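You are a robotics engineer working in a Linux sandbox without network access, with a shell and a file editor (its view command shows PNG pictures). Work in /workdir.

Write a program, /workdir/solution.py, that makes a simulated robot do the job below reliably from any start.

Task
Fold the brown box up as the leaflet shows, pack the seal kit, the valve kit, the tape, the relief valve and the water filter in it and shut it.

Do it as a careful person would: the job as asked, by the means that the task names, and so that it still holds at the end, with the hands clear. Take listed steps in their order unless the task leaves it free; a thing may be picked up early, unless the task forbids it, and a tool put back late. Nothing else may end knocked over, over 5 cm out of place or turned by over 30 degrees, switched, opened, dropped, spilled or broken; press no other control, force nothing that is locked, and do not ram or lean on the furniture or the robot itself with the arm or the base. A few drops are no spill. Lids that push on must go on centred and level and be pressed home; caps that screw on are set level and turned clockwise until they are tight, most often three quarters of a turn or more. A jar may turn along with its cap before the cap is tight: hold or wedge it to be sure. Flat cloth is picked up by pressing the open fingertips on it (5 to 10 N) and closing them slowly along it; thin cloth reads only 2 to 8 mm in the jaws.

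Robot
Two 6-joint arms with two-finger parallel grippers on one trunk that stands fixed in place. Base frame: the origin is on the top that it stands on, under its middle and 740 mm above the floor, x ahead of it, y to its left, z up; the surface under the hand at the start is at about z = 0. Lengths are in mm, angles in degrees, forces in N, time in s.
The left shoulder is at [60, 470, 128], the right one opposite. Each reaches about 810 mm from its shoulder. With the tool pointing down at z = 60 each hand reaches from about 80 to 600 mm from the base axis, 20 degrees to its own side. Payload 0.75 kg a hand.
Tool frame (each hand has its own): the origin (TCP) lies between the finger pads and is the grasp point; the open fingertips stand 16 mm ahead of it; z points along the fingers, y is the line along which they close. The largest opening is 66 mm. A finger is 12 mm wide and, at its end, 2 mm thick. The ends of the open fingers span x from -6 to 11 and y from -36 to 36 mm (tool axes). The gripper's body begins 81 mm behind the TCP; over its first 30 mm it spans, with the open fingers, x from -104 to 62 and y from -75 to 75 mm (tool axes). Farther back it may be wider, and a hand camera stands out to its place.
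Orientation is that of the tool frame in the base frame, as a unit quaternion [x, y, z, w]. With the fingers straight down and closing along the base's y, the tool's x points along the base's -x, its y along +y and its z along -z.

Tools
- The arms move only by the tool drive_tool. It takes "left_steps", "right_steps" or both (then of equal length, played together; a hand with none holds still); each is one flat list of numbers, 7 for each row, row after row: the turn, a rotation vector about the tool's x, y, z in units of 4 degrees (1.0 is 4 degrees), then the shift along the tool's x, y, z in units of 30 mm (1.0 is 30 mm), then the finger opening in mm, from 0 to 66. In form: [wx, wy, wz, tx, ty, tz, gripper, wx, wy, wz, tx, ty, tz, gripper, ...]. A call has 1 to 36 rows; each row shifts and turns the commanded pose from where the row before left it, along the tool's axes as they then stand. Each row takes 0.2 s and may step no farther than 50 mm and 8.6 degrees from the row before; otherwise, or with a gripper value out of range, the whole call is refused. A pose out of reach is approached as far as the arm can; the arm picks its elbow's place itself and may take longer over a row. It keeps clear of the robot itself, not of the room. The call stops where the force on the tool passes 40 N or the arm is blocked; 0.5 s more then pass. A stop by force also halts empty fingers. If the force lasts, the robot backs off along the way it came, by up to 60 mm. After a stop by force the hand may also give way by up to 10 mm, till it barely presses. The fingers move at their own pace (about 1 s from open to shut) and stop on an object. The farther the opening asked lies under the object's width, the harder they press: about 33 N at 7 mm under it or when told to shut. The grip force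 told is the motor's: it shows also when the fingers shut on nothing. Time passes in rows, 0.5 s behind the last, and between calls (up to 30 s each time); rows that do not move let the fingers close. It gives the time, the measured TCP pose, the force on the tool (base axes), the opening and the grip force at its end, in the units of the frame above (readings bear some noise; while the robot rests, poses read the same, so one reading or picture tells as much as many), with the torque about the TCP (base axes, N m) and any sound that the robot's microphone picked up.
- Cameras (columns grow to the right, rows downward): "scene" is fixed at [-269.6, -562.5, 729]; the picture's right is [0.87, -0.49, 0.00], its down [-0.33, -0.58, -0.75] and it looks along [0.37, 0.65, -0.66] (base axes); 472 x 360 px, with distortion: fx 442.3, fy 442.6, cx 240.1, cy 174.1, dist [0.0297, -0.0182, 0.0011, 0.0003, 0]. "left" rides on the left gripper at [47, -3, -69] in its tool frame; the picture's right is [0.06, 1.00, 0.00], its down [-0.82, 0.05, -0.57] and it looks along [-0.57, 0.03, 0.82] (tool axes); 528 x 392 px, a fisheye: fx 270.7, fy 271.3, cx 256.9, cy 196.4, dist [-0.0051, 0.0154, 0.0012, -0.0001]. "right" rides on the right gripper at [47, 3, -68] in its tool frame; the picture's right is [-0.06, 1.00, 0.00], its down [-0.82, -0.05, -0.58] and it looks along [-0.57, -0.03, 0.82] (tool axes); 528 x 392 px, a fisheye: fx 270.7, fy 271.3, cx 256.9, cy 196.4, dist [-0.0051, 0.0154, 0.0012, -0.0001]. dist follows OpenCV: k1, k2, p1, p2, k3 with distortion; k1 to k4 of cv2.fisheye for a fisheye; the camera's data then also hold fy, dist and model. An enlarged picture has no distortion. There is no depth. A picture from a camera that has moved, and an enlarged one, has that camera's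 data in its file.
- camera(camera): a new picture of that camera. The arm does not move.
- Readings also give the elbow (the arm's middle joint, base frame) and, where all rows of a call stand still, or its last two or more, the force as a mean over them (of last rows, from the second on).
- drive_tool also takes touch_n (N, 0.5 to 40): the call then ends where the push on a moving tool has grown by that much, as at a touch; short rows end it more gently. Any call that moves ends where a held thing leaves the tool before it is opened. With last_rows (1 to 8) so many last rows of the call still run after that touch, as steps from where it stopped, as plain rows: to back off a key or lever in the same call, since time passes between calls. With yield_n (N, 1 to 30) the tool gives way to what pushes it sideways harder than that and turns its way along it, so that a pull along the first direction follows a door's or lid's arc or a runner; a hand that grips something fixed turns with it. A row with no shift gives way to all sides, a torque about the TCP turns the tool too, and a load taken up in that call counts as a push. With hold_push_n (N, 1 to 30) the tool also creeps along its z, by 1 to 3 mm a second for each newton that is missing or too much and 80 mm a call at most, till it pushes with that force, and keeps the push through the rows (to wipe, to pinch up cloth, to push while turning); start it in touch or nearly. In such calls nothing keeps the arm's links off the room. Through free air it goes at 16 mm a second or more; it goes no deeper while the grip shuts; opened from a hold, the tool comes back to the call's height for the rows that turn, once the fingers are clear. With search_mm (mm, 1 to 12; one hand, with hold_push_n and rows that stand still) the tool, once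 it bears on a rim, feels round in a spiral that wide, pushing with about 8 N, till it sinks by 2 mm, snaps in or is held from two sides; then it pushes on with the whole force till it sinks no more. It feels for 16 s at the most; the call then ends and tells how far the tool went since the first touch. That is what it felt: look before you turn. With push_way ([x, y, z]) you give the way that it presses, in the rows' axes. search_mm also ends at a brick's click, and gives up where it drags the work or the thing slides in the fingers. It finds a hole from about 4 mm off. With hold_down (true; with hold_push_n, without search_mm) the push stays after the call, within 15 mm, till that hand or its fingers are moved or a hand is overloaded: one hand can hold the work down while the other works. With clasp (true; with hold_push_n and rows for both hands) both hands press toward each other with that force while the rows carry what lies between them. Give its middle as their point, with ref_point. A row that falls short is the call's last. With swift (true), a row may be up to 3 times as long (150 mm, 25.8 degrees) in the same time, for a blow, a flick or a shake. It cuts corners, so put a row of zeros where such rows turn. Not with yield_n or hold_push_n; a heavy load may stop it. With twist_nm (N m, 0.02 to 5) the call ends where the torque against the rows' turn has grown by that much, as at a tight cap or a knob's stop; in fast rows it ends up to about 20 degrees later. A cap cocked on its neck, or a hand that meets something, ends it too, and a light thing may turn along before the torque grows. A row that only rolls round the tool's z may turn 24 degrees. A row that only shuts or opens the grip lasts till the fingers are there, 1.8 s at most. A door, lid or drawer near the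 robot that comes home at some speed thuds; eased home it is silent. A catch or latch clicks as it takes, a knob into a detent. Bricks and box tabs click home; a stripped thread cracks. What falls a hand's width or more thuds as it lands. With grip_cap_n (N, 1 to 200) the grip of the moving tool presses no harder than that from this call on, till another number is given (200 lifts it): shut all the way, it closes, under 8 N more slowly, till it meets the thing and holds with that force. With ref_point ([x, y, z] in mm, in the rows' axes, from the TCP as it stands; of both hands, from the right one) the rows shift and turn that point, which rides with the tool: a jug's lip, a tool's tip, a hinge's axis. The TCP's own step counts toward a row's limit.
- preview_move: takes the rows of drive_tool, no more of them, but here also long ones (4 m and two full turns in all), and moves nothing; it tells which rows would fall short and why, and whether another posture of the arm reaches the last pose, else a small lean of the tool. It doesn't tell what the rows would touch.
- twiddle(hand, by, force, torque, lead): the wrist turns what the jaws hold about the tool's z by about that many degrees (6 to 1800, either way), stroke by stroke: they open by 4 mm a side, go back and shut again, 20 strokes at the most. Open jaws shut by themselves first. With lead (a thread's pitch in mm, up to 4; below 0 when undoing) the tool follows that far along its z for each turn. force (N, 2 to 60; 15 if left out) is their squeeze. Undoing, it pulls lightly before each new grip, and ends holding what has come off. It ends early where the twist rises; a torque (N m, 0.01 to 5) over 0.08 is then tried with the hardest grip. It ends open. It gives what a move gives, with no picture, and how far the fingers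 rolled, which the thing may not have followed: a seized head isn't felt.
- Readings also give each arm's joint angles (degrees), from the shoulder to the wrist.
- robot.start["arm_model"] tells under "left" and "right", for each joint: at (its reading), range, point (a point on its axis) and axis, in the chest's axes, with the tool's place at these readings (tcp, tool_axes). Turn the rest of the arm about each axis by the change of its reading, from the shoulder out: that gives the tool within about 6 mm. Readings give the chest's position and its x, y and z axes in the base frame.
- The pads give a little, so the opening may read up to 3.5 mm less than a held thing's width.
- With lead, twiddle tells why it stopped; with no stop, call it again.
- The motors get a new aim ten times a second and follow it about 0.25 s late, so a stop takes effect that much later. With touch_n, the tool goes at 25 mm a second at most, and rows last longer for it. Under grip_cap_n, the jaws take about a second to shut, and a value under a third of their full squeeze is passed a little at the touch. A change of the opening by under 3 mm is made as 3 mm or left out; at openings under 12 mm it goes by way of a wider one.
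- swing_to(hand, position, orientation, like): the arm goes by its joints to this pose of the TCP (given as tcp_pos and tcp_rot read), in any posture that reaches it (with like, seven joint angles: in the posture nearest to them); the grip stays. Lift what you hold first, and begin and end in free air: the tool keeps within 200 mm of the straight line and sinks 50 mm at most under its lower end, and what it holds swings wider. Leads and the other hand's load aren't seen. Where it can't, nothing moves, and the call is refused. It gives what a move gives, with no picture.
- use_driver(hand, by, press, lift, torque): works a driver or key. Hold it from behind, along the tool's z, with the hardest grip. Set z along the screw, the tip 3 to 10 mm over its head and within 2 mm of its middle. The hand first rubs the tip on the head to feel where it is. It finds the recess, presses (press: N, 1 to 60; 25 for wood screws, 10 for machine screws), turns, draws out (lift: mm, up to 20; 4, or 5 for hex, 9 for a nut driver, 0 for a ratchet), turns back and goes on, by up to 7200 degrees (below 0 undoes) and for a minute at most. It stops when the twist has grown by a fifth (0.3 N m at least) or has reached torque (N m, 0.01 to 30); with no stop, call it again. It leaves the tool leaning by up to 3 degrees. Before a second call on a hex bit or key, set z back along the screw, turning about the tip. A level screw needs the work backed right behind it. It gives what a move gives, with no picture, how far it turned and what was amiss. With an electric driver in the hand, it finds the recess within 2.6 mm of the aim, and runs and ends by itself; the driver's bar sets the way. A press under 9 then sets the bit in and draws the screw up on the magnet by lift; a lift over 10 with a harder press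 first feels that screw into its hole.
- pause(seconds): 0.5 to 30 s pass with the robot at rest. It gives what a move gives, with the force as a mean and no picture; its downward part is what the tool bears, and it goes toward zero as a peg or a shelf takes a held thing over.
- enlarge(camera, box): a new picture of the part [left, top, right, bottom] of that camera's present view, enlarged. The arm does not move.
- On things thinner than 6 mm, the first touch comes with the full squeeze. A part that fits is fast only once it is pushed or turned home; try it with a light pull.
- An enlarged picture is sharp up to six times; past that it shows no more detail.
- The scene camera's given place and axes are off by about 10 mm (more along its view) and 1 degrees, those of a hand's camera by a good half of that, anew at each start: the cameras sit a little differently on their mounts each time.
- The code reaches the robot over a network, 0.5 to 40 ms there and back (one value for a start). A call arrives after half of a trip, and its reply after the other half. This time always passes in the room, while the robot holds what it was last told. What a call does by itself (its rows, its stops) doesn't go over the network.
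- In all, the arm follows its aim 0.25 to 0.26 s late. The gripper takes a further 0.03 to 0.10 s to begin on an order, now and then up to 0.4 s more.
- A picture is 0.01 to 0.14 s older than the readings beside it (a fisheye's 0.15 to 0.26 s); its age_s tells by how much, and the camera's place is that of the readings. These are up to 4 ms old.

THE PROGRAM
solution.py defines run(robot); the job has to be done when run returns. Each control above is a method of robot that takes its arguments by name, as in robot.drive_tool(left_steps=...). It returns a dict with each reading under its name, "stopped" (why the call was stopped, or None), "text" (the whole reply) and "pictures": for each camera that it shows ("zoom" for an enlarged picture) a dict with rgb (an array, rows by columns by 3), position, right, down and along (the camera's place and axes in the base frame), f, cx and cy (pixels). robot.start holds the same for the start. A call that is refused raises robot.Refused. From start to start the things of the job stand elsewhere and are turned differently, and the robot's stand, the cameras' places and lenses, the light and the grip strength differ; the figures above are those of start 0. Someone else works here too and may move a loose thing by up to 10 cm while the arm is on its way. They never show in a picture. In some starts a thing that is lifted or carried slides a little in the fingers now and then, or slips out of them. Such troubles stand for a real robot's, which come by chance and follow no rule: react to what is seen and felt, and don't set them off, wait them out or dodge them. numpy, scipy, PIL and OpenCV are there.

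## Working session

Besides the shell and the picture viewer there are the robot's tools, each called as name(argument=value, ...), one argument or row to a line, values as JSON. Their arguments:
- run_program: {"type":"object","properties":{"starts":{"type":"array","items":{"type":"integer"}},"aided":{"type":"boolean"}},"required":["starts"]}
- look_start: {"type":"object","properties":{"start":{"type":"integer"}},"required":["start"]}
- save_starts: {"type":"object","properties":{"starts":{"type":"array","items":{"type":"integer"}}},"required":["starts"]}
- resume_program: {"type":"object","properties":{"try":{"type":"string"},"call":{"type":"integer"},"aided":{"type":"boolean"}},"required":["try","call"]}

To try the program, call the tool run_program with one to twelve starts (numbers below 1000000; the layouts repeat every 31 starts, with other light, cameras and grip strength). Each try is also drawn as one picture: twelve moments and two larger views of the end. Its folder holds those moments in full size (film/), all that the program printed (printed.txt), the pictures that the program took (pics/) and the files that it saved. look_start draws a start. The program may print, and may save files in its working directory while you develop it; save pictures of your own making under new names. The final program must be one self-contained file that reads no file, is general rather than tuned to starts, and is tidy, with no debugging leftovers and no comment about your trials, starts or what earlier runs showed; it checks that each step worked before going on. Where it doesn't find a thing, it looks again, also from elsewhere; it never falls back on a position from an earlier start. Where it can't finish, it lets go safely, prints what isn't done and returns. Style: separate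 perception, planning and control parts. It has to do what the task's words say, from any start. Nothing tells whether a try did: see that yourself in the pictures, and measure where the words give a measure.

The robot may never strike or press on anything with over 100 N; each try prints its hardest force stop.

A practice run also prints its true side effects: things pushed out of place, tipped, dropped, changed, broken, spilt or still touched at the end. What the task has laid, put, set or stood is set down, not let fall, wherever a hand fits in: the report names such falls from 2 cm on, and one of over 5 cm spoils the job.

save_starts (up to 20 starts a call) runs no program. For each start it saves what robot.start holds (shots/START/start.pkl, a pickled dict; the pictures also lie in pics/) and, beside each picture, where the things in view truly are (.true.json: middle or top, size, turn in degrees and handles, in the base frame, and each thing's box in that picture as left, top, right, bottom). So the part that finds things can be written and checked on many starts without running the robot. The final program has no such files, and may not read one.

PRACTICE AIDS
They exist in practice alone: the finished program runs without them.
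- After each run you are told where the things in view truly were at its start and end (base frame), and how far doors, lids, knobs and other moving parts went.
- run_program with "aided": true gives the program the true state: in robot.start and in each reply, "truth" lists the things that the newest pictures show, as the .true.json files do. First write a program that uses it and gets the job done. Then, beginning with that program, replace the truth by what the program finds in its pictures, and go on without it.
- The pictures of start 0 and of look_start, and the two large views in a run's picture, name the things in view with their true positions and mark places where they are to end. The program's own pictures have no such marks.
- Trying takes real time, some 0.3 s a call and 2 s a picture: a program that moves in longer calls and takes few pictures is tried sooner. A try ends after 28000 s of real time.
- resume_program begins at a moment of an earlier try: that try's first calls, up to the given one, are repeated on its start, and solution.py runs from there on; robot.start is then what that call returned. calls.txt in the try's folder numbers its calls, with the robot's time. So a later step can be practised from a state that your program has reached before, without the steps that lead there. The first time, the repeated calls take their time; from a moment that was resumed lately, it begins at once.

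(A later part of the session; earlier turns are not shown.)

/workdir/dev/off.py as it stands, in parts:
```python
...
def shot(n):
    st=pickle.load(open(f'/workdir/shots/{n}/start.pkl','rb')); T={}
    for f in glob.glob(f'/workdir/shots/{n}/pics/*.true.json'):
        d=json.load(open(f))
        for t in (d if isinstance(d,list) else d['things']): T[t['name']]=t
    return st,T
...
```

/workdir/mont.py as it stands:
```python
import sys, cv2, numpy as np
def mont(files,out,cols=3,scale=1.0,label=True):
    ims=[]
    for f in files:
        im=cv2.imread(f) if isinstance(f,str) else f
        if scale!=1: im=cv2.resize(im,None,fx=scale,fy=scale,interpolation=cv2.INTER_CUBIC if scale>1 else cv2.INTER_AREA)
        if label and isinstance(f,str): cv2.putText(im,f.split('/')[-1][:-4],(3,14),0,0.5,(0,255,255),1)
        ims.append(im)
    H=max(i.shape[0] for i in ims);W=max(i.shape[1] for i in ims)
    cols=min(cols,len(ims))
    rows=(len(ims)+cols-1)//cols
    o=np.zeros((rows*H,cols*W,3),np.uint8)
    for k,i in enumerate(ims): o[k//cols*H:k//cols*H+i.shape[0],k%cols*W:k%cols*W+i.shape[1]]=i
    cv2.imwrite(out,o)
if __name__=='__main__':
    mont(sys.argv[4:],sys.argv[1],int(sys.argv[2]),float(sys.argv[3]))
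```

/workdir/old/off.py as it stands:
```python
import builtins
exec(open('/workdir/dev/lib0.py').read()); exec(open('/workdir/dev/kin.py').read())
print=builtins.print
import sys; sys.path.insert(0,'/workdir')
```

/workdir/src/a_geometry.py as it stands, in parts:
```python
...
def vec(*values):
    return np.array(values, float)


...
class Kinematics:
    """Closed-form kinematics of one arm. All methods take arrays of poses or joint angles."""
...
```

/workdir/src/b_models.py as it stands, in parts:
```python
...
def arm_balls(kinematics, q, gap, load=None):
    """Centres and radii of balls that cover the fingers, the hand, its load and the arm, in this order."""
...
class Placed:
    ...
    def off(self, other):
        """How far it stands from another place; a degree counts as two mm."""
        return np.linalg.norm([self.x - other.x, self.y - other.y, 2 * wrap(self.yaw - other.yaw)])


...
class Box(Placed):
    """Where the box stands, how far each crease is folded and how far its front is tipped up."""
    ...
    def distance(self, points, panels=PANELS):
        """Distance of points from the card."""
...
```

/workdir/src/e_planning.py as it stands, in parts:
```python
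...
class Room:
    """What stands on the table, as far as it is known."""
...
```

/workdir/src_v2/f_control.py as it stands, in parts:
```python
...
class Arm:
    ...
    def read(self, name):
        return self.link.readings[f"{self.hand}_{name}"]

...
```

```bash
cd /workdir && ls runs | tail -8; for s in 105 100 143; do echo "## $s"; awk '/CHECKPOINT s9 /{f=1} /CHECKPOINT s13 /{print; f=0} f' runs/059_start$s/out.txt | grep -v '^pair\|^merit' | cut -c1-150 | head -34; done
```

```text
054_start56
054_start62
059_start100
059_start105
059_start109
059_start143
059_start49
059_start62
## 105
CHECKPOINT s9 call 301 t 495.7 [163 29 -1] rim=80 inner=99
meas #307 t502 [-0.9  0.5  0.3]
rocked #310 r (-1.1 -83.9 27.5) e(-1.1 -2.2 -0.1) F(1 7 -2) g9 [163 21 -1 t19] rim=80 inner=100
behind #313 l (52.8 332.1 84.8) e(2.8 -1.1 0.9) F(-3 11 2) g0 [163 19 -2 t19] rim=80 inner=100 lid=-1
up     #315 l (57.4 18.4 221.9) e(7.4 -11.1 4.8) F(-2 5 -2) g0 [163 34 -2 t3] rim=80 inner=100 lid~-1
meas #323 t534 [0.5 0.7 1.8] back 7/0 lid 19/27
CHECKPOINT s10 call 324 t 535.9 [162 33 -2] rim=80 inner=99 lid~27 flap=1 rw~-1
meas #329 t542 [0.4 0.9 1.7]
meas #334 t546 [-0.3  1.1  0.8] back 1/0 lid 25/27
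TROUBLE #334 the left hand has no room to work | choose < _dch < fold_wing [162 33 -2] rim=80 inner=99 lid=27 flap~1 rw~-1
meas #343 t553 [-0.6  1.4  0.7] back 1/-0 lw -1/0
meas #348 t556 [-0.6  1.5  0.7]
meas #353 t561 [0.1 1.4 0.8] back 1/0 lid 26/27
TROUBLE #353 the left hand has no room to work | choose < _dch < fold_wing [162 33 -2] rim=80 inner=99 lid=27 flap~1 rw~-1
meas #362 t568 [-1.9  1.   0.6] back 1/-0 lw -1/0
meas #367 t571 [-1.8  1.   0.6]
meas #372 t575 [-0.6  0.7  0.7] back 1/0 lid 26/27
TROUBLE #372 the left hand has no room to work | choose < _dch < fold_wing [162 34 -2] rim=80 inner=99 lid=27 flap~1 rw~-1
meas #381 t583 [-1.3  0.7  0.6] back 1/-0 lw -1/0
meas #386 t586 [-1.5  0.5  0.6]
meas #391 t590 [-1.   0.5  0.7] back 1/0 lid 25/27
TROUBLE #391 the left hand has no room to work | choose < _dch < fold_wing [163 35 -2] rim=80 inner=99 lid=27 flap~1 rw~-1
meas #400 t598 [-1.1  1.5  0.6] back 1/-0 lw -0/0
meas #405 t601 [-1.7  1.5  0.5]
meas #410 t605 [-0.3  0.6  0.6] back 1/0 lid 26/27
TROUBLE #410 the left hand has no room to work | choose < _dch < fold_wing [162 36 -2] rim=80 inner=99 lid=27 flap~1 rw~-1
EXC choose:1486 < _dch:2406 < fold_wing:2028 < attempt:2254 < go:2382 < exp:2409 < run:2351 <run_path>.Trouble: the left hand has no room to work
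real 1119 cpu 52 [162 36 -2] rim=80 inner=99 lid=27 flap~1 rw~-1
## 100
CHECKPOINT s9 call 297 t 522.6 [177 22 5] rim=80 inner=99
meas #303 t529 [ 0.1 -0.6  0.3]
rocked #306 r (0.3 -82.8 28.0) e(0.3 -1.1 0.4) F(2 7 -0) g8 [176 17 5 t20] rim=80 inner=100
behind #309 l (52.8 335.2 84.6) e(2.8 2.0 0.7) F(-2 17 3) g0 [177 15 5 t20] rim=80 inner=100 lid=-1
up     #311 l (48.2 21.7 225.7) e(-1.8 -7.9 8.6) F(-1 5 -1) g0 [177 28 5 t4] rim=81 inner=100 lid=19 flap=2
meas #319 t561 [ 0.1 -0.8  0.3] back 37/0 lid 6/6
CHECKPOINT s10 call 320 t 562.9 [177 26 5] rim=80 inner=99 lid=6 flap=1
meas #325 t569 [ 0.1 -0.7  0.3]
meas #330 t573 [-0.4 -0.6  0.3] back 37/38 lid 6/6
grip   #333 l (-132.8 213.6 116.7) e(1.2 0.8 -0.9) F(-3 -1 1) g2 [177 26 5] rim=80 inner=99 back=37 lid~6 flap~1 lw=1
held   #335 l (-88.1 194.8 139.3) e(0.3 1.5 1.1) F(-3 -3 -1) g2 [176 26 4] rim~80 inner=99 back=43 flap=-14 lw=116
off    #338 l (-114.6 216.9 164.5) e(1.1 0.5 4.2) F(1 -0 -3) g30 [176 26 4] rim~80 inner=99 back=41 lid~2 flap=-2 lw=65
swept  #339 l (-90.6 208.4 123.3) e(1.4 1.5 2.4) F(-7 -2 2) g44 [176 26 4] rim~80 inner=99 back=38 lid=3 flap=-2 lw=121
  ! ['stopped in row 2 (left hand): the held thing left the tool; the commanded pose is now the measured one']
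flat 8.8 3.6 #342 l (-89.0 207.2 120.4) e(1.0 -2.5 2.5) F(-1 3 1) g9 [177 29 4] rim~80 inner=99 back=40 lid=5 flap=-1 lw=160
meas #348 t617 [-0.   0.   0.6] lw 90/94 back 38/38 lid 4/5
CHECKPOINT s11 call 349 t 619.1 [177 29 4] rim=80 inner=99 back=38 lid~5 flap~-1 lw=94
grip   #354 l (134.2 215.2 112.0) e(0.2 0.8 -3.9) F(2 2 2) g2 [177 31 4] rim=80 inner=99 back=37 lid~5 flap~-1 lw~94
held   #356 l (87.2 195.3 135.5) e(-1.2 -0.0 -1.6) F(3 -1 -1) g2 [177 31 4] rim~80 inner=99 back=37 lid=4 flap=-13 rw=114 lw~94
off    #359 l (117.4 218.5 159.7) e(1.7 -0.3 0.9) F(-0 -2 -4) g30 [177 31 4] rim~80 inner=99 back=38 lid~3 flap=-2 rw=65 lw~94
swept  #360 l (93.6 208.2 119.8) e(1.6 -0.3 0.4) F(8 -0 -0) g44 [177 31 4] rim~80 inner=99 back=38 lid=3 flap=-2 rw=116 lw~94
flat 8.8 3.7 #362 l (91.3 212.3 117.2) e(1.3 1.1 0.7) F(5 1 2) g9 [177 32 5] rim~80 inner=99 back=38 lid=4 flap=-1 rw=156 lw~94
meas #368 t670 [-0.2 -0.   0.1] rw 90/88 back 41/37 lid -0/4
CHECKPOINT s12 call 369 t 672.1 [176 32 5] rim=80 inner=99 back=37 lid~4 flap~-1 rw=88 lw~94
grip   #372 l (39.4 259.6 152.2) e(-0.6 -0.7 -1.0) F(4 1 2) g2 [176 32 5] rim~80 inner=99 back=37 lid=4 flap=-1 rw=88 lw~94
held   #374 l (43.6 235.3 121.4) e(3.6 -3.2 0.2) F(-1 14 7) g2 [177 31 4] rim~80 inner=99 back=22 lid=12 flap=110 rw=88 lw~94
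off    #377 l (40.7 220.1 194.9) e(0.7 -5.9 1.0) F(-1 5 -4) g30 [176 31 4] rim=80 inner=99 back=36 lid~5 flap=58 rw~88 lw~94
meas #381 t697 [0.9 2.3 0.8] back 37/36 flap 60/58 lid 4/5
CHECKPOINT s13 call 384 t 704.0 [176 28 4] rim=80 inner=99 back=35 lid~5 flap~58 rw~88 lw~94
## 143
CHECKPOINT s9 call 270 t 448.0 [168 34 5] rim=79 inner=100
meas #276 t454 [1.9 1.  0.8]
rocked #279 r (0.7 -80.8 28.7) e(0.7 0.9 1.1) F(3 6 -2) g8 [166 30 6 t20] rim=80 inner=101
behind #282 l (53.0 335.2 83.5) e(3.0 2.1 -0.4) F(-1 17 2) g0 [169 26 5 t20] rim=80 inner=101 lid=-1
up     #284 l (57.3 21.9 224.9) e(7.3 -7.6 7.8) F(-2 6 -2) g0 [168 41 5 t5] rim=80 inner=100 lid=19 flap=2
meas #292 t487 [1.8 1.5 0.7] back 37/0 lid 6/6
CHECKPOINT s10 call 293 t 488.5 [168 39 5] rim=79 inner=100 lid=6 flap=1
meas #298 t494 [1.8 1.6 0.6]
meas #303 t499 [1.  1.6 0.5] back 37/37 lid 6/6
grip   #306 l (-132.9 212.1 114.6) e(1.1 -1.2 -2.5) F(-0 0 1) g2 [167 38 5] rim=79 inner=100 back=36 lid~6 flap~1 lw=-1
held   #308 l (-88.7 194.3 134.9) e(-0.3 0.5 -3.0) F(2 -5 1) g2 [166 38 5] rim~79 inner=100 back=36 lid=6 flap=-5 lw=113
off    #311 l (-114.4 217.0 158.0) e(1.3 -0.1 -1.9) F(3 -1 -4) g30 [166 38 5] rim~79 inner=100 back=38 lid~3 flap=-2 lw=64
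swept  #312 l (-92.9 207.2 120.1) e(-0.9 -0.2 -0.4) F(-8 -2 1) g44 [166 38 5] rim~79 inner=100 back=37 lid=5 flap=-2 lw=120
flat 8.7 3.1 #314 l (-90.7 209.7 117.4) e(-0.7 -0.4 -0.1) F(-3 -1 2) g9 [166 38 5] rim~79 inner=100 back=36 lid=6 flap=-1 lw=160
meas #320 t542 [1.2 2.6 0.5] lw 90/92 back 37/35 lid 3/5
CHECKPOINT s11 call 321 t 543.3 [166 38 5] rim=79 inner=100 back=35 lid~5 flap~-1 lw=92
grip   #325 l (135.9 217.7 111.2) e(1.9 0.2 -1.2) F(2 1 3) g2 [166 37 5] rim~79 inner=100 back=35 lid~5 flap=-1 lw~92
held   #327 l (89.2 198.7 133.9) e(0.8 -0.4 -0.3) F(4 -1 3) g2 [166 37 5] rim~79 inner=100 back=34 lid=5 flap=-14 rw=115 lw~92
off    #330 l (117.9 222.4 156.0) e(2.2 -1.1 1.0) F(-1 -1 -6) g30 [166 37 5] rim~79 inner=100 back=35 lid~4 flap=-2 rw=66 lw~92
swept  #331 l (95.4 211.4 118.0) e(3.4 -0.4 1.9) F(10 -1 -1) g44 [166 37 5] rim~79 inner=100 back=34 lid=6 flap=-2 rw=117 lw~92
flat 9.4 6.0 #333 l (93.0 214.4 116.0) e(3.0 0.0 3.0) F(3 2 4) g9 [166 37 5] rim~79 inner=100 back=35 lid=6 flap=-1 rw=157 lw~92
meas #339 t594 [0.1 1.7 0.6] rw 80/78 back 35/33 lid 3/5
CHECKPOINT s12 call 340 t 596.1 [165 37 5] rim=79 inner=100 back=33 lid~5 flap~-1 rw=78 lw~92
grip   #343 l (40.1 267.4 139.9) e(0.1 -1.1 -3.0) F(5 -0 1) g2 [165 37 5] rim~79 inner=100 back=33 lid=5 rw=78 lw~92
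held   #345 l (45.4 250.9 99.5) e(5.4 -1.5 0.2) F(-3 11 3) g2 [166 37 4] rim~79 inner=100 back=19 lid=6 flap=112 rw=78 lw~92
off    #348 l (47.8 235.2 183.7) e(7.8 -0.7 -1.3) F(-0 2 -4) g30 [166 37 4] rim~79 inner=100 back=32 lid=6 flap=61 rw=78 lw~92
meas #352 t621 [1.9 2.6 1.2] back 34/32 flap 45/61 lid 4/6
CHECKPOINT s13 call 355 t 628.1 [166 38 4] rim=79 inner=100 back=32 lid~6 flap~61 rw~78 lw~92
```

```bash
cd /workdir && for s in 49 62 109; do echo "## $s"; grep -E "^(flat|swept|CHECKPOINT s1[12] )" runs/059_start$s/out.txt | cut -c1-140; done; for s in 109 100 143 49; do echo "## $s"; awk '/CHECKPOINT s18 /{f=1} f' runs/059_start$s/out.txt | grep -v '^pair\|^merit' | sed 's/rim.[0-9]* inner.[0-9]* //' | cut -c1-150 | head -17; done
```

```text
## 49
swept  #498 l (-89.0 209.0 120.8) e(3.0 1.4 0.4) F(-7 -1 1) g44 [164 34 4] rim~80 inner=100 back=35 lid=6 flap=-2 lw=120
flat 9.0 4.3 #500 l (-87.2 211.5 118.3) e(2.8 1.2 0.8) F(-1 -1 2) g9 [164 33 4] rim~80 inner=100 back=37 lid=6 flap=-1 lw=163
swept  #536 l (-93.7 213.6 116.1) e(-1.7 0.5 2.0) F(-10 3 4) g44 [164 35 0] rim~80 inner=100 back=31 lid=5 flap=-1 lw=92
flat 8.1 0.1 #538 l (-89.9 215.4 112.6) e(0.1 -0.2 1.6) F(-4 1 2) g8 [164 34 -1] rim~80 inner=100 back=32 lid=5 flap=-1 lw=97
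CHECKPOINT s11 call 545 t 865.8 [164 34 -1] rim=80 inner=100 back=29 lid~5 flap~-1 lw=96
swept  #555 l (92.8 220.1 106.8) e(0.8 0.5 0.7) F(8 0 -0) g44 [161 35 0] rim~80 inner=100 back=33 lid=1 flap=-12 rw=120 lw~96
flat 9.3 5.5 #557 l (91.5 222.9 102.3) e(1.5 0.8 -0.6) F(0 1 4) g9 [161 35 0] rim~80 inner=100 back=34 lid=2 flap=-8 rw=159 lw~96
CHECKPOINT s12 call 564 t 917.4 [161 35 0] rim=80 inner=100 back=33 lid~2 flap~-8 rw=94 lw~96
## 62
swept  #330 l (-91.7 207.3 122.5) e(0.3 0.4 1.1) F(-8 -2 2) g44 [169 40 5] rim~80 inner=99 back=38 lid=5 flap=-2 lw=120
flat 7.3 5.4 #334 l (-90.9 208.5 120.5) e(-0.9 -1.1 2.0) F(-1 5 7) g7 [172 45 6] rim~80 inner=99 back=38 lid=8 flap=-1 lw=163
CHECKPOINT s11 call 341 t 575.6 [173 47 6] rim=80 inner=99 back=38 lid~6 flap~-1 lw=96
swept  #352 l (91.9 206.3 123.1) e(-0.1 0.1 0.9) F(9 -0 0) g44 [173 50 7] rim~80 inner=99 back=41 lid=4 flap=-12 rw=125 lw~96
flat 8.1 5.2 #355 l (90.1 208.2 119.4) e(0.1 -0.7 0.2) F(2 2 -0) g8 [173 50 7] rim~80 inner=99 back=40 lid=5 flap=-9 rw=164 lw~96
CHECKPOINT s12 call 362 t 629.4 [172 50 7] rim=80 inner=99 back=38 lid~5 flap~-9 rw=94 lw~96
## 109
swept  #296 r (91.6 206.3 120.6) e(-0.4 0.0 -1.1) F(8 -3 2) g44 [177 -29 175] rim~80 inner=99 back=38 lid=6 flap=-2 rw=125
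flat 8.6 5.8 #298 r (88.7 210.1 117.5) e(-1.3 1.0 -1.3) F(2 -2 3) g9 [177 -29 175] rim~80 inner=99 back=37 lid=6 flap=-1 rw=162
CHECKPOINT s11 call 305 t 521.1 [177 -29 175] rim=80 inner=99 back=36 lid~6 flap~-1 rw=95
swept  #316 r (-90.9 211.0 115.5) e(1.1 -0.6 -0.6) F(-10 -3 -3) g44 [176 -29 174] rim~80 inner=99 back=37 lid=4 flap=-6 rw~95 lw=122
flat 8.4 7.4 #318 r (-89.0 214.1 113.9) e(1.0 -0.0 0.8) F(-4 -2 -1) g8 [176 -29 174] rim~80 inner=99 back=37 lid=5 flap=-6 rw~95 lw=158
CHECKPOINT s12 call 325 t 575.9 [176 -29 174] rim=80 inner=99 back=36 lid=5 flap~-6 rw~95 lw=93
## 109
CHECKPOINT s18 call 430 t 728.3 [179 -30 174] back=16 lid~6 flap~58 rw~95 lw~93
meas #435 t734 [-0.5  1.7  0.9] back 20/16 lid 2/6
meas #442 t742 [-1.6  1.4  1.1]
part   #444 r (-0.4 73.1 186.1) e(-0.4 -5.6 1.8) F(0 6 -3) g0 [179 -30 174] back~16 lid=14 flap=63 rw=95 lw=93
part   #445 r (-0.5 19.6 146.3) e(-0.5 -6.4 3.3) F(1 6 -0) g0 [179 -31 174] back~16 lid=35 flap=63 rw=95 lw=93
part   #446 r (0.3 10.9 102.5) e(0.3 -0.4 -0.8) F(-1 -1 5) g0 [179 -31 174] back~16 lid=58 flap=63 rw=95 lw=93
part   #447 r (0.1 9.1 90.7) e(0.1 -2.0 0.1) F(-1 -1 5) g0 [179 -32 174] back=90 lid=65 flap=63 rw~95 lw=93
meas #452 t761 [-0.6  0.4  1. ] lid 67/66 flap 59/63
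tucked #453 l (-1.9 -61.0 92.9) e(-1.9 0.6 -0.8) F(3 -12 -0) g50 [178 -36 174] back=86 lid=74 flap=104 rw=95 lw=93
in     #454 r (0.1 4.7 70.3) e(0.1 0.0 0.7) F(-1 -1 4) g0 [177 -46 175] back=89 lid=83 flap=60 rw=95 lw=93
home   #456 r (-0.0 0.7 61.7) e(-0.0 -2.5 7.0) F(0 4 13) g0 [177 -45 175] back=91 lid=87 flap=29 rw=95 lw=93
home   #457 r (-0.1 0.7 60.5) e(-0.1 -2.5 5.8) F(1 6 15) g0 [177 -45 175] back=90 lid=88 flap=15 rw=95 lw=93
home   #458 r (-0.1 0.7 60.3) e(-0.1 -2.5 5.6) F(0 5 16) g0 [177 -45 175] back=90 lid=88 flap=12 rw=95 lw=93
meas #464 t783 [-0.2 -0.3  0.3] lid 102/59
CHECKPOINT s19 call 465 t 784.5 [177 -45 175] back~82 lid=59 flap=33 rw=95 lw=93
CHECKPOINT s20 call 467 t 789.4 [177 -45 175] back=52 lid=52 flap=34 rw=95 lw=93
real 1393 cpu 54 [177 -45 175] back=52 lid=52 flap=34 rw=95 lw=93
## 100
CHECKPOINT s18 call 478 t 833.2 [176 28 4] back=34 lid~5 flap=58 rw~88 lw~94
meas #483 t841 [ 2.9 -0.2  0.8] back 39/34 lid -2/5
meas #490 t849 [0.1 0.1 0.6]
part   #492 l (1.6 83.7 192.7) e(1.6 -5.2 6.9) F(-0 5 -2) g0 [176 29 4] back~34 lid=11 flap=64 rw=88 lw=94
part   #493 l (0.7 25.4 150.9) e(0.7 -2.8 4.7) F(0 6 0) g0 [176 30 4] back~34 lid=31 flap=64 rw=88 lw=94
  ! ['stopped in row 7 (left hand): the force on the tool passed its limit at 46 N (the readings are from after the stop); the commanded pose is now t
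TROUBLE #494 stopped in row 7 (left hand): the force on the tool passed its limit at 46 N (the readings | play < follow < tuck_lid < shut [179 22 4] b
meas #504 t870 [-2.4  4.1  1.6] back 84/34 lid 48/28 flap 67/63
meas #510 t876 [-2.6  5.3  1.8] back 85/85 lid 50/28
meas #518 t885 [-7.5  8.5  0.6]
  ! ['stopped in row 3 (left hand): the force on the tool passed its limit at 46 N (the readings are from after the stop); the commanded pose is now t
TROUBLE #520 stopped in row 3 (left hand): the force on the tool passed its limit at 46 N (the readings | play < follow < tuck_lid < shut [179 24 3] b
meas #530 t896 [ 0.3 -1.2 -0.1] back 35/85 lid 41/28 flap 108/64
meas #536 t903 [ 4.4 -0.8  0.2] back 34/42 lid 42/28
meas #544 t912 [ 0.9 -1.5  2.4]
part   #546 l (0.1 11.9 131.8) e(0.1 -5.7 4.3) F(0 5 -0) g0 [176 25 5] back~42 lid~21 flap~61 rw~79 lw~94
part   #547 l (0.5 11.3 108.3) e(0.5 -0.7 -0.4) F(-0 -0 2) g0 [176 26 5] back=30 lid~21 flap~61 rw~79 lw~94
## 143
CHECKPOINT s18 call 448 t 755.5 [167 38 4] back=32 lid=6 flap~61 rw~78 lw~92
meas #453 t761 [2.4 2.  0.4] back 32/32 lid 5/6
meas #460 t770 [2.2 0.8 0.7]
part   #462 l (0.6 67.0 186.6) e(0.6 -4.4 5.4) F(-0 7 -2) g0 [167 39 4] back~32 lid=12 flap=65 rw=78 lw=92
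part   #463 l (1.7 20.3 145.1) e(1.7 -4.0 4.8) F(0 7 0) g0 [167 39 4] back~32 lid=35 flap=65 rw=78 lw=92
  ! ['stopped in row 6 (left hand): the force on the tool passed its limit at 46 N (the readings are from after the stop); the commanded pose is now t
TROUBLE #464 stopped in row 6 (left hand): the force on the tool passed its limit at 46 N (the readings | play < follow < tuck_lid < shut [169 33 4] b
meas #474 t791 [0.5 5.1 1.1] back 74/32 lid 47/28 flap 42/64
meas #480 t797 [0.4 5.8 0.4] back 75/86 lid 48/28
meas #488 t806 [-0.6  6.2  1.7]
  ! ['stopped in row 4 (left hand): the force on the tool passed its limit at 40 N (the readings are from after the stop); the commanded pose is now t
TROUBLE #490 stopped in row 4 (left hand): the force on the tool passed its limit at 40 N (the readings | play < follow < tuck_lid < shut [171 32 3] b
meas #500 t817 [1.5 4.9 0.7] back 49/87 lid 110/45 flap 43/65
meas #506 t824 [-1.2  2.4  1. ] back 54/49 lid 110/45
meas #514 t832 [1.5 1.7 0.6]
part   #516 l (0.1 -9.9 54.3) e(0.1 -17.3 24.8) F(-3 -2 21) g0 [170 62 3] back~49 lid=127 flap=108 rw~75 lw~92
part   #517 l (-0.1 11.2 45.2) e(-0.1 7.8 -15.2) F(-0 -1 -1) g0 [170 85 2] back~49 lid=126 flap=106 rw~75 lw~92
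## 49
CHECKPOINT s18 call 678 t 1088.0 [164 33 -1] back=31 lid=2 flap~60 rw~94 lw~96
meas #683 t1094 [0.4 1.5 0.1] back 34/31 lid -1/2
meas #690 t1102 [0.3 0.9 0.2]
part   #692 l (4.0 78.3 190.7) e(4.0 -7.0 4.8) F(-1 5 -2) g0 [164 34 -1] back~31 lid=9 flap=65 rw=94 lw=96
part   #693 l (2.9 26.3 149.7) e(2.9 -1.1 4.5) F(-0 6 1) g0 [164 35 -1] back~31 lid=31 flap=65 rw=94 lw=96
part   #694 l (1.1 11.7 102.4) e(1.1 0.3 -1.4) F(1 -0 4) g0 [164 35 -1] back=90 lid=57 flap=65 rw=94 lw~96
part   #695 l (0.4 10.8 91.4) e(0.4 -0.3 0.8) F(0 -2 5) g0 [164 36 -1] back=90 lid=64 flap=65 rw=94 lw~96
meas #700 t1120 [ 1.1 -0.6 -0. ] lid 66/65 flap 60/65
tucked #701 r (3.4 -58.6 93.7) e(3.4 2.9 0.0) F(-2 -13 1) g50 [164 37 0] back=85 lid=72 flap=113 rw=94 lw=96
in     #702 l (-0.9 6.9 68.8) e(-0.9 2.2 -0.8) F(1 0 5) g0 [165 45 -1] back=87 lid=85 flap=92 rw=93 lw~96
home   #704 l (-0.8 5.4 55.0) e(-0.8 2.2 0.3) F(1 1 6) g0 [165 45 -1] back=88 lid=94 flap=86 rw=93 lw=95
meas #710 t1139 [-4.  -6.  -0.8] lid 91/94
CHECKPOINT s19 call 711 t 1140.8 [165 45 -1] back=88 lid=94 flap=86 rw~93 lw=95
CHECKPOINT s20 call 713 t 1145.5 [165 45 -1] back=88 lid=94 flap~86 rw=93 lw~95
real 2375 cpu 83 [165 45 -1] back=88 lid=94 flap~86 rw=93 lw~95
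```

```bash
cd /workdir && ls runs/059_start143 | head -20; ls runs/059_start143/pics | wc -l; ls runs/059_start143/pics | sed -n '100,106p'; sed -n '328,340p' runs/059_start143/calls.txt | cut -c1-200
```

```text
calls.txt
film
film.png
log.pkl
out.txt
pics
printed.txt
solution.py
354
171_zoom.png
175_left.json
175_left.png
176_right.json
176_right.png
177_zoom.json
177_zoom.png
328 574.1 s drive_tool
329 575.2 s drive_tool
330 576.4 s drive_tool
331 581.9 s drive_tool
332 582.9 s drive_tool
333 589.4 s pause
334 590.8 s drive_tool
335 593.3 s drive_tool
336 594.3 s pause
337 594.4 s camera
338 594.4 s camera
339 594.4 s enlarge
340 596.1 s pause
```

```bash
cd /workdir && awk '/CHECKPOINT cal /{f=1} /CHECKPOINT s0 /{print; f=0} f' runs/059_start49/out.txt | sed 's/#[0-9]* //; s/\[.*\]//' | grep -v "^down" | cut -c1-110 | awk 'NR<16 || NR>52' | head -60; for s in 62 100 105 109 143; do echo $s $(awk '/^lift /{n++} /CHECKPOINT s(0|2|7) /{printf "%d ", n; n=0}' runs/059_start$s/out.txt); done
```

```text
CHECKPOINT cal call 35 t 94.6  
pair 10.3 16.6 9.4
pair -63.9 -84.2 16.7
meas t105 
push   l (158.9 15.7 1.3) e(-0.9 0.7 0.7) F(19 -3 -3) g66  
lift   l (120.2 14.6 33.4) e(-23.1 -0.4 -7.3) F(3 -4 -1) g66  
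meas t118  rs -2/0
push   l (158.9 14.8 -0.8) e(-0.8 -0.2 0.0) F(18 -1 -0) g66  
lift   l (120.5 12.1 33.5) e(-22.7 -2.9 -7.3) F(3 -5 -2) g66  
meas t130  rs -2/0
push   l (158.8 15.6 -0.4) e(-0.9 0.6 0.2) F(21 -5 -2) g66  
lift   l (119.0 13.8 33.7) e(-24.3 -1.2 -7.2) F(4 -4 -2) g66  
meas t142  rs -1/0
push   l (158.6 15.5 -0.3) e(-1.1 0.5 0.2) F(21 -5 -1) g66  
lift   l (119.9 14.2 34.2) e(-23.3 -0.8 -6.6) F(4 -5 -2) g66  
push   l (158.2 15.9 0.5) e(-1.5 0.9 0.3) F(19 -4 1) g66  
lift   l (119.9 14.5 34.1) e(-23.3 -0.5 -6.7) F(4 -4 -2) g66  
meas t286  rs -1/0
TROUBLE the right side does not stand | fold_side  
meas t295  rs -1/0
pair 13.0 17.6 12.5
meas t299 
push   l (157.8 14.8 0.2) e(-1.9 -0.2 0.3) F(18 -4 -3) g66  rs=1
lift   l (121.9 11.8 36.2) e(-21.3 -3.2 -4.9) F(4 -5 -1) g66  
meas t313  rs -1/0
push   l (158.6 14.0 0.2) e(-1.1 -1.0 0.4) F(20 -4 -3) g66  
lift   l (121.3 13.3 33.5) e(-22.0 -1.7 -7.1) F(2 -3 -3) g66  rs=1
meas t325  rs -0/1
push   l (157.8 15.1 0.8) e(-1.9 0.1 0.3) F(20 -4 -3) g66  rs=1
lift   l (132.2 16.3 37.4) e(-11.0 1.3 -3.5) F(10 -3 0) g66  rs=58
meas t335  rs 25/26
over   l (75.9 16.7 25.5) e(4.6 1.7 6.7) F(7 4 24) g0  rs=144 rbe=-18 rfe=-18
held   l (71.8 15.4 19.0) e(0.5 0.4 0.1) F(3 4 4) g0  rs=156 rbe=-65 rfe=-65
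meas t355  rs 92/92
CHECKPOINT s0 call 236 t 358.7  rs=92 rbe=-36 rfe=-36
62 2 1 3
100 5 2 2
105 3 2 3
109 1 1 3
143 1 1 3
```

```bash
cd /workdir; grep -E "^(ready|down)" runs/059_start49/out.txt | cut -c1-120 | head -6; grep -B3 -A1 "fell short" runs/059_start49/out.txt | cut -c1-260 | head -12; for s in 62 100 105 109 143; do echo "## $s"; grep "^ready" runs/059_start$s/out.txt | cut -c1-30; awk '/CHECKPOINT s2 /{exit} /^(down|push|lift) /' runs/059_start$s/out.txt | sed 's/#[0-9]* //; s/\[.*\]//; s/g66//; s/r[sbf]e*[=~][-0-9]* *//2g' | awk '/^down/{d=$3" "$4" "$5" "$9" "$10" "$11} /^push/{p=$3" "$4" "$5" "$9" "$10" "$11} /^lift/{print $2, d, "|", p, "|", $3,$5,$9,$12,$13}'; done
```

```text
ready [-1.8  0.4  0.4] ('leaflet', array([-2.3,  1.2,  0.7])) ('board', array([ -0.8,   1.1, 180.3]))
down   #43 l (166.3 15.6 0.6) e(0.5 0.6 0.6) F(-4 2 10) g65 [60 173 -20] 
down   #51 l (165.5 15.5 -0.8) e(0.3 0.5 0.8) F(-1 3 13) g65 [60 172 -19] 
down   #59 l (166.6 16.5 -0.6) e(1.4 1.5 0.8) F(0 1 14) g65 [61 171 -19] 
down   #67 l (165.7 16.6 -0.5) e(0.4 1.6 0.7) F(-2 3 14) g65 [62 171 -19] 
down   #75 l (165.3 16.4 -0.8) e(0.1 1.4 0.7) F(2 -1 14) g65 [62 171 -19] 
pair 12.2 17.6 11.6
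meas #105 t190 [ 0.5 -1.1 -0.6]
  ! ["right hand out of reach, approached as far as the arm can: row 7 (row 7: the arm would meet the robot's body; short by 5.0 mm and 1.0 degrees)"]
TROUBLE #106 a move fell short | play < follow < hold < take_stand < _dts < fold_side [60 173 -18] 
  ! ["right hand out of reach, approached as far as the arm can: row 1 (row 1: the arm would meet the robot's body; short by 13.0 mm and 0.0 degrees)"]
meas #116 t200 [ 0.7 -0.3 -0.7] rs -1/0
pair 12.1 17.7 11.5
  ! ["right hand out of reach, approached as far as the arm can: row 1 (row 1: the arm would meet the robot's body; short by 5.0 mm and 5.0 degrees)"]
TROUBLE #117 a move fell short | play < try_travel < travel < approach < take_stand < _dts < fold_side [60 173 -18] 
  ! ["right hand out of reach, approached as far as the arm can: row 1 (row 1: the arm would meet the robot's body; short by 0.0 mm and 6.0 degrees)"]
## 62
ready [-3.6  0.2  0.8] ('leafl
l (167.0 15.8 0.5) F(2 1 13) | (157.8 15.9 0.9) F(18 -6 -1) | (123.4 38.5) F(2 rs=6 
l (167.5 15.1 5.1) F(1 1 11) | (159.0 15.5 6.6) F(19 -6 -1) | (136.7 41.8) F(8 rs=56 
l (-165.2 -15.2 1.8) F(-0 1 16) | (-158.2 -14.5 1.6) F(-17 -7 -1) | (-139.1 42.7) F(-7 rs=93 ls=51
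## 100
ready [-0.8  0.7 -0.4] ('leafl
l (167.5 14.3 1.0) F(0 1 13) | (158.2 14.0 1.4) F(19 -7 0) | (124.7 37.3) F(1  
l (164.9 13.8 -0.1) F(-1 2 11) | (157.4 15.1 -0.1) F(19 -5 -1) | (125.4 38.6) F(2  
l (166.2 13.6 0.1) F(1 1 14) | (158.2 13.2 0.2) F(18 -5 0) | (124.9 40.2) F(2  
l (165.7 15.0 0.2) F(2 2 13) | (157.5 15.5 0.5) F(18 -4 -3) | (124.3 39.0) F(2 rs=2 
l (166.5 15.7 2.3) F(1 -0 15) | (158.0 15.8 2.7) F(19 -5 -2) | (134.3 42.1) F(6 rs=57 
l (-166.1 -0.0 1.3) F(-0 2 13) | (-159.5 0.8 2.1) F(-17 -7 -2) | (-129.5 41.1) F(-0 rs=94 ls=5
l (-169.7 -0.3 5.7) F(-1 2 17) | (-159.9 -0.6 7.8) F(-18 -7 1) | (-137.9 42.5) F(-6 rs=94 ls=56
## 105
ready [7.1 0.8 0.1] ('leaflet'
l (166.8 -15.3 0.2) F(-0 -2 12) | (160.0 -15.0 0.5) F(17 -2 1) | (127.2 38.8) F(1  
l (167.7 -15.6 0.8) F(1 0 14) | (160.0 -14.4 1.1) F(18 -6 0) | (138.0 40.5) F(7 rs=55 
l (169.8 -16.0 11.2) F(2 -1 14) | (145.6 -14.7 11.5) F(8 -2 5) | (130.7 37.5) F(3 rs=65 
l (-166.4 -15.4 1.3) F(-0 2 18) | (-158.7 -15.5 1.5) F(-18 -5 -1) | (-126.7 39.3) F(-1 rs=93 ls=2
l (-164.9 -14.7 -2.9) F(-1 1 18) | (-157.3 -15.5 -2.5) F(-15 -6 -0) | (-133.3 40.3) F(-6 rs=93 ls=58
## 109
ready [-3.9  0.2 -0.3] ('leafl
r (-166.5 13.6 -7.7) F(-0 -1 3) | (-158.0 10.8 -9.2) F(-22 -10 -6) | (-120.6 28.7) F(-9 ls=71 
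r (165.7 -0.7 1.5) F(2 4 16) | (159.0 0.1 1.6) F(17 -4 -2) | (140.1 42.9) F(10 rs=51 ls=93
## 143
ready [-3.6 -0.9  0. ] ('leafl
l (166.7 -14.2 0.3) F(-2 1 7) | (159.0 -15.9 1.0) F(19 -6 -2) | (138.6 43.2) F(11 rs=53 
l (-165.4 -15.0 1.9) F(-0 2 20) | (-158.9 -13.3 1.8) F(-19 -5 -3) | (-139.9 42.5) F(-10 rs=93 ls=50
```

```bash
cd /workdir && cat > /tmp/a.py <<'E'
exec(open('/workdir/dev/off.py').read())
LOG,PICS=pickle.load(open('runs/059_start49/log.pkl','rb'))
calls=[l.split() for l in open('runs/059_start49/calls.txt')]
dr=[int(c[0]) for c in calls if c[-1]=='drive_tool']
st,_=shot(111)
K={h:Kinematics(st['arm_model'][h],vec(*st['chest position'])) for h in('left','right')}
room=Room([k.shoulder for k in K.values()],Box(0,0,0))
for n,L in zip(dr,LOG):
    if n in(42,) or 100<=n<=136:
        o=[]
        for q in L['right'][:2]:
            c,r=arm_balls(K['right'],q,66); d=room.distance(c)-r; c2,r2=arm_balls(K['left'],L['left'][0],66)
            o+=[f"{d.min():.0f}@{d.argmin()}",c[d.argmin()].round(),f"oth{(cdist(c,c2)-r[:,None]-r2).min():.0f}"]
        print(n,L['right'][5],L['right'][0].round(),*o)
E
python3 /tmp/a.py
```

```text
42 8 [92. 42. 74. -5. 30. -1.] 5@45 [ 40.   5. 198.] oth25 -0@45 [ 41.   5. 175.] oth36
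101 4 [92. 41. 71. -6. 32. -1.] 11@45 [ 41.   8. 218.] oth27 12@45 [ 40.   8. 228.] oth26
106 8 [93. 43. 73. -5. 31. -1.] -4@45 [ 32.   6. 198.] oth37 -8@45 [ 32.   4. 178.] oth46
107 0 [93. 43. 73. -5. 31. -1.] -3@45 [ 32.   6. 198.] oth36 9@46 [ 32. -15. 241.] oth29
108 0 [93. 43. 73. -5. 31. -1.] -3@45 [ 32.   6. 198.] oth36 9@46 [ 32. -15. 241.] oth29
109 0 [93. 43. 73. -5. 31. -1.] -3@45 [ 32.   6. 198.] oth50 9@46 [ 32. -15. 241.] oth36
110 2 [94. 40. 83. -9. 16.  3.] -17@44 [ 28.  20. 160.] oth61 1@45 [ 32.   6. 214.] oth40
111 1 [94. 40. 83. -9. 15.  3.] -18@44 [ 29.  19. 159.] oth62 1@45 [ 32.   6. 214.] oth41
112 6 [94. 40. 83. -9. 15.  3.] -18@44 [ 29.  19. 159.] oth62 9@44 [ 31.  20. 256.] oth45
117 5 [ 94.  39.  84. -10.  12.   4.] -19@44 [ 30.  15. 155.] oth61 12@45 [ 40.   8. 228.] oth24
118 0 [ 93.  39.  85. -10.  12.   4.] -18@44 [ 31.  14. 154.] oth58 -6@45 [ 24.   5. 216.] oth42
119 0 [ 93.  39.  85. -10.  12.   4.] -18@44 [ 31.  14. 154.] oth58 -6@45 [ 24.   5. 216.] oth42
120 0 [ 93.  39.  85. -10.  12.   4.] -18@44 [ 31.  14. 154.] oth80 -6@45 [ 24.   5. 216.] oth59
121 2 [ 93.  39.  85. -10.  12.   4.] -18@44 [ 31.  14. 154.] oth80 -14@44 [ 30.  17. 171.] oth66
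126 6 [93. 43. 72. -6. 35. -0.] 1@45 [ 35.   9. 203.] oth30 12@45 [ 40.   8. 228.] oth24
133 8 [92. 42. 75. -4. 31. -3.] 5@45 [ 41.   3. 199.] oth28 2@45 [ 43.   2. 181.] oth35
134 0 [92. 42. 75. -4. 31. -3.] 5@45 [ 41.   3. 199.] oth33 2@45 [ 43.   2. 181.] oth32
135 4 [92. 42. 74. -4. 31. -3.] 6@45 [ 41.   3. 200.] oth27 23@36 [31. 88. 60.] oth6
136 24 [92. 42. 74. -4. 31. -3.] 10@45 [ 45.   3. 200.] oth10 20@36 [18. 88. 61.] oth11
```

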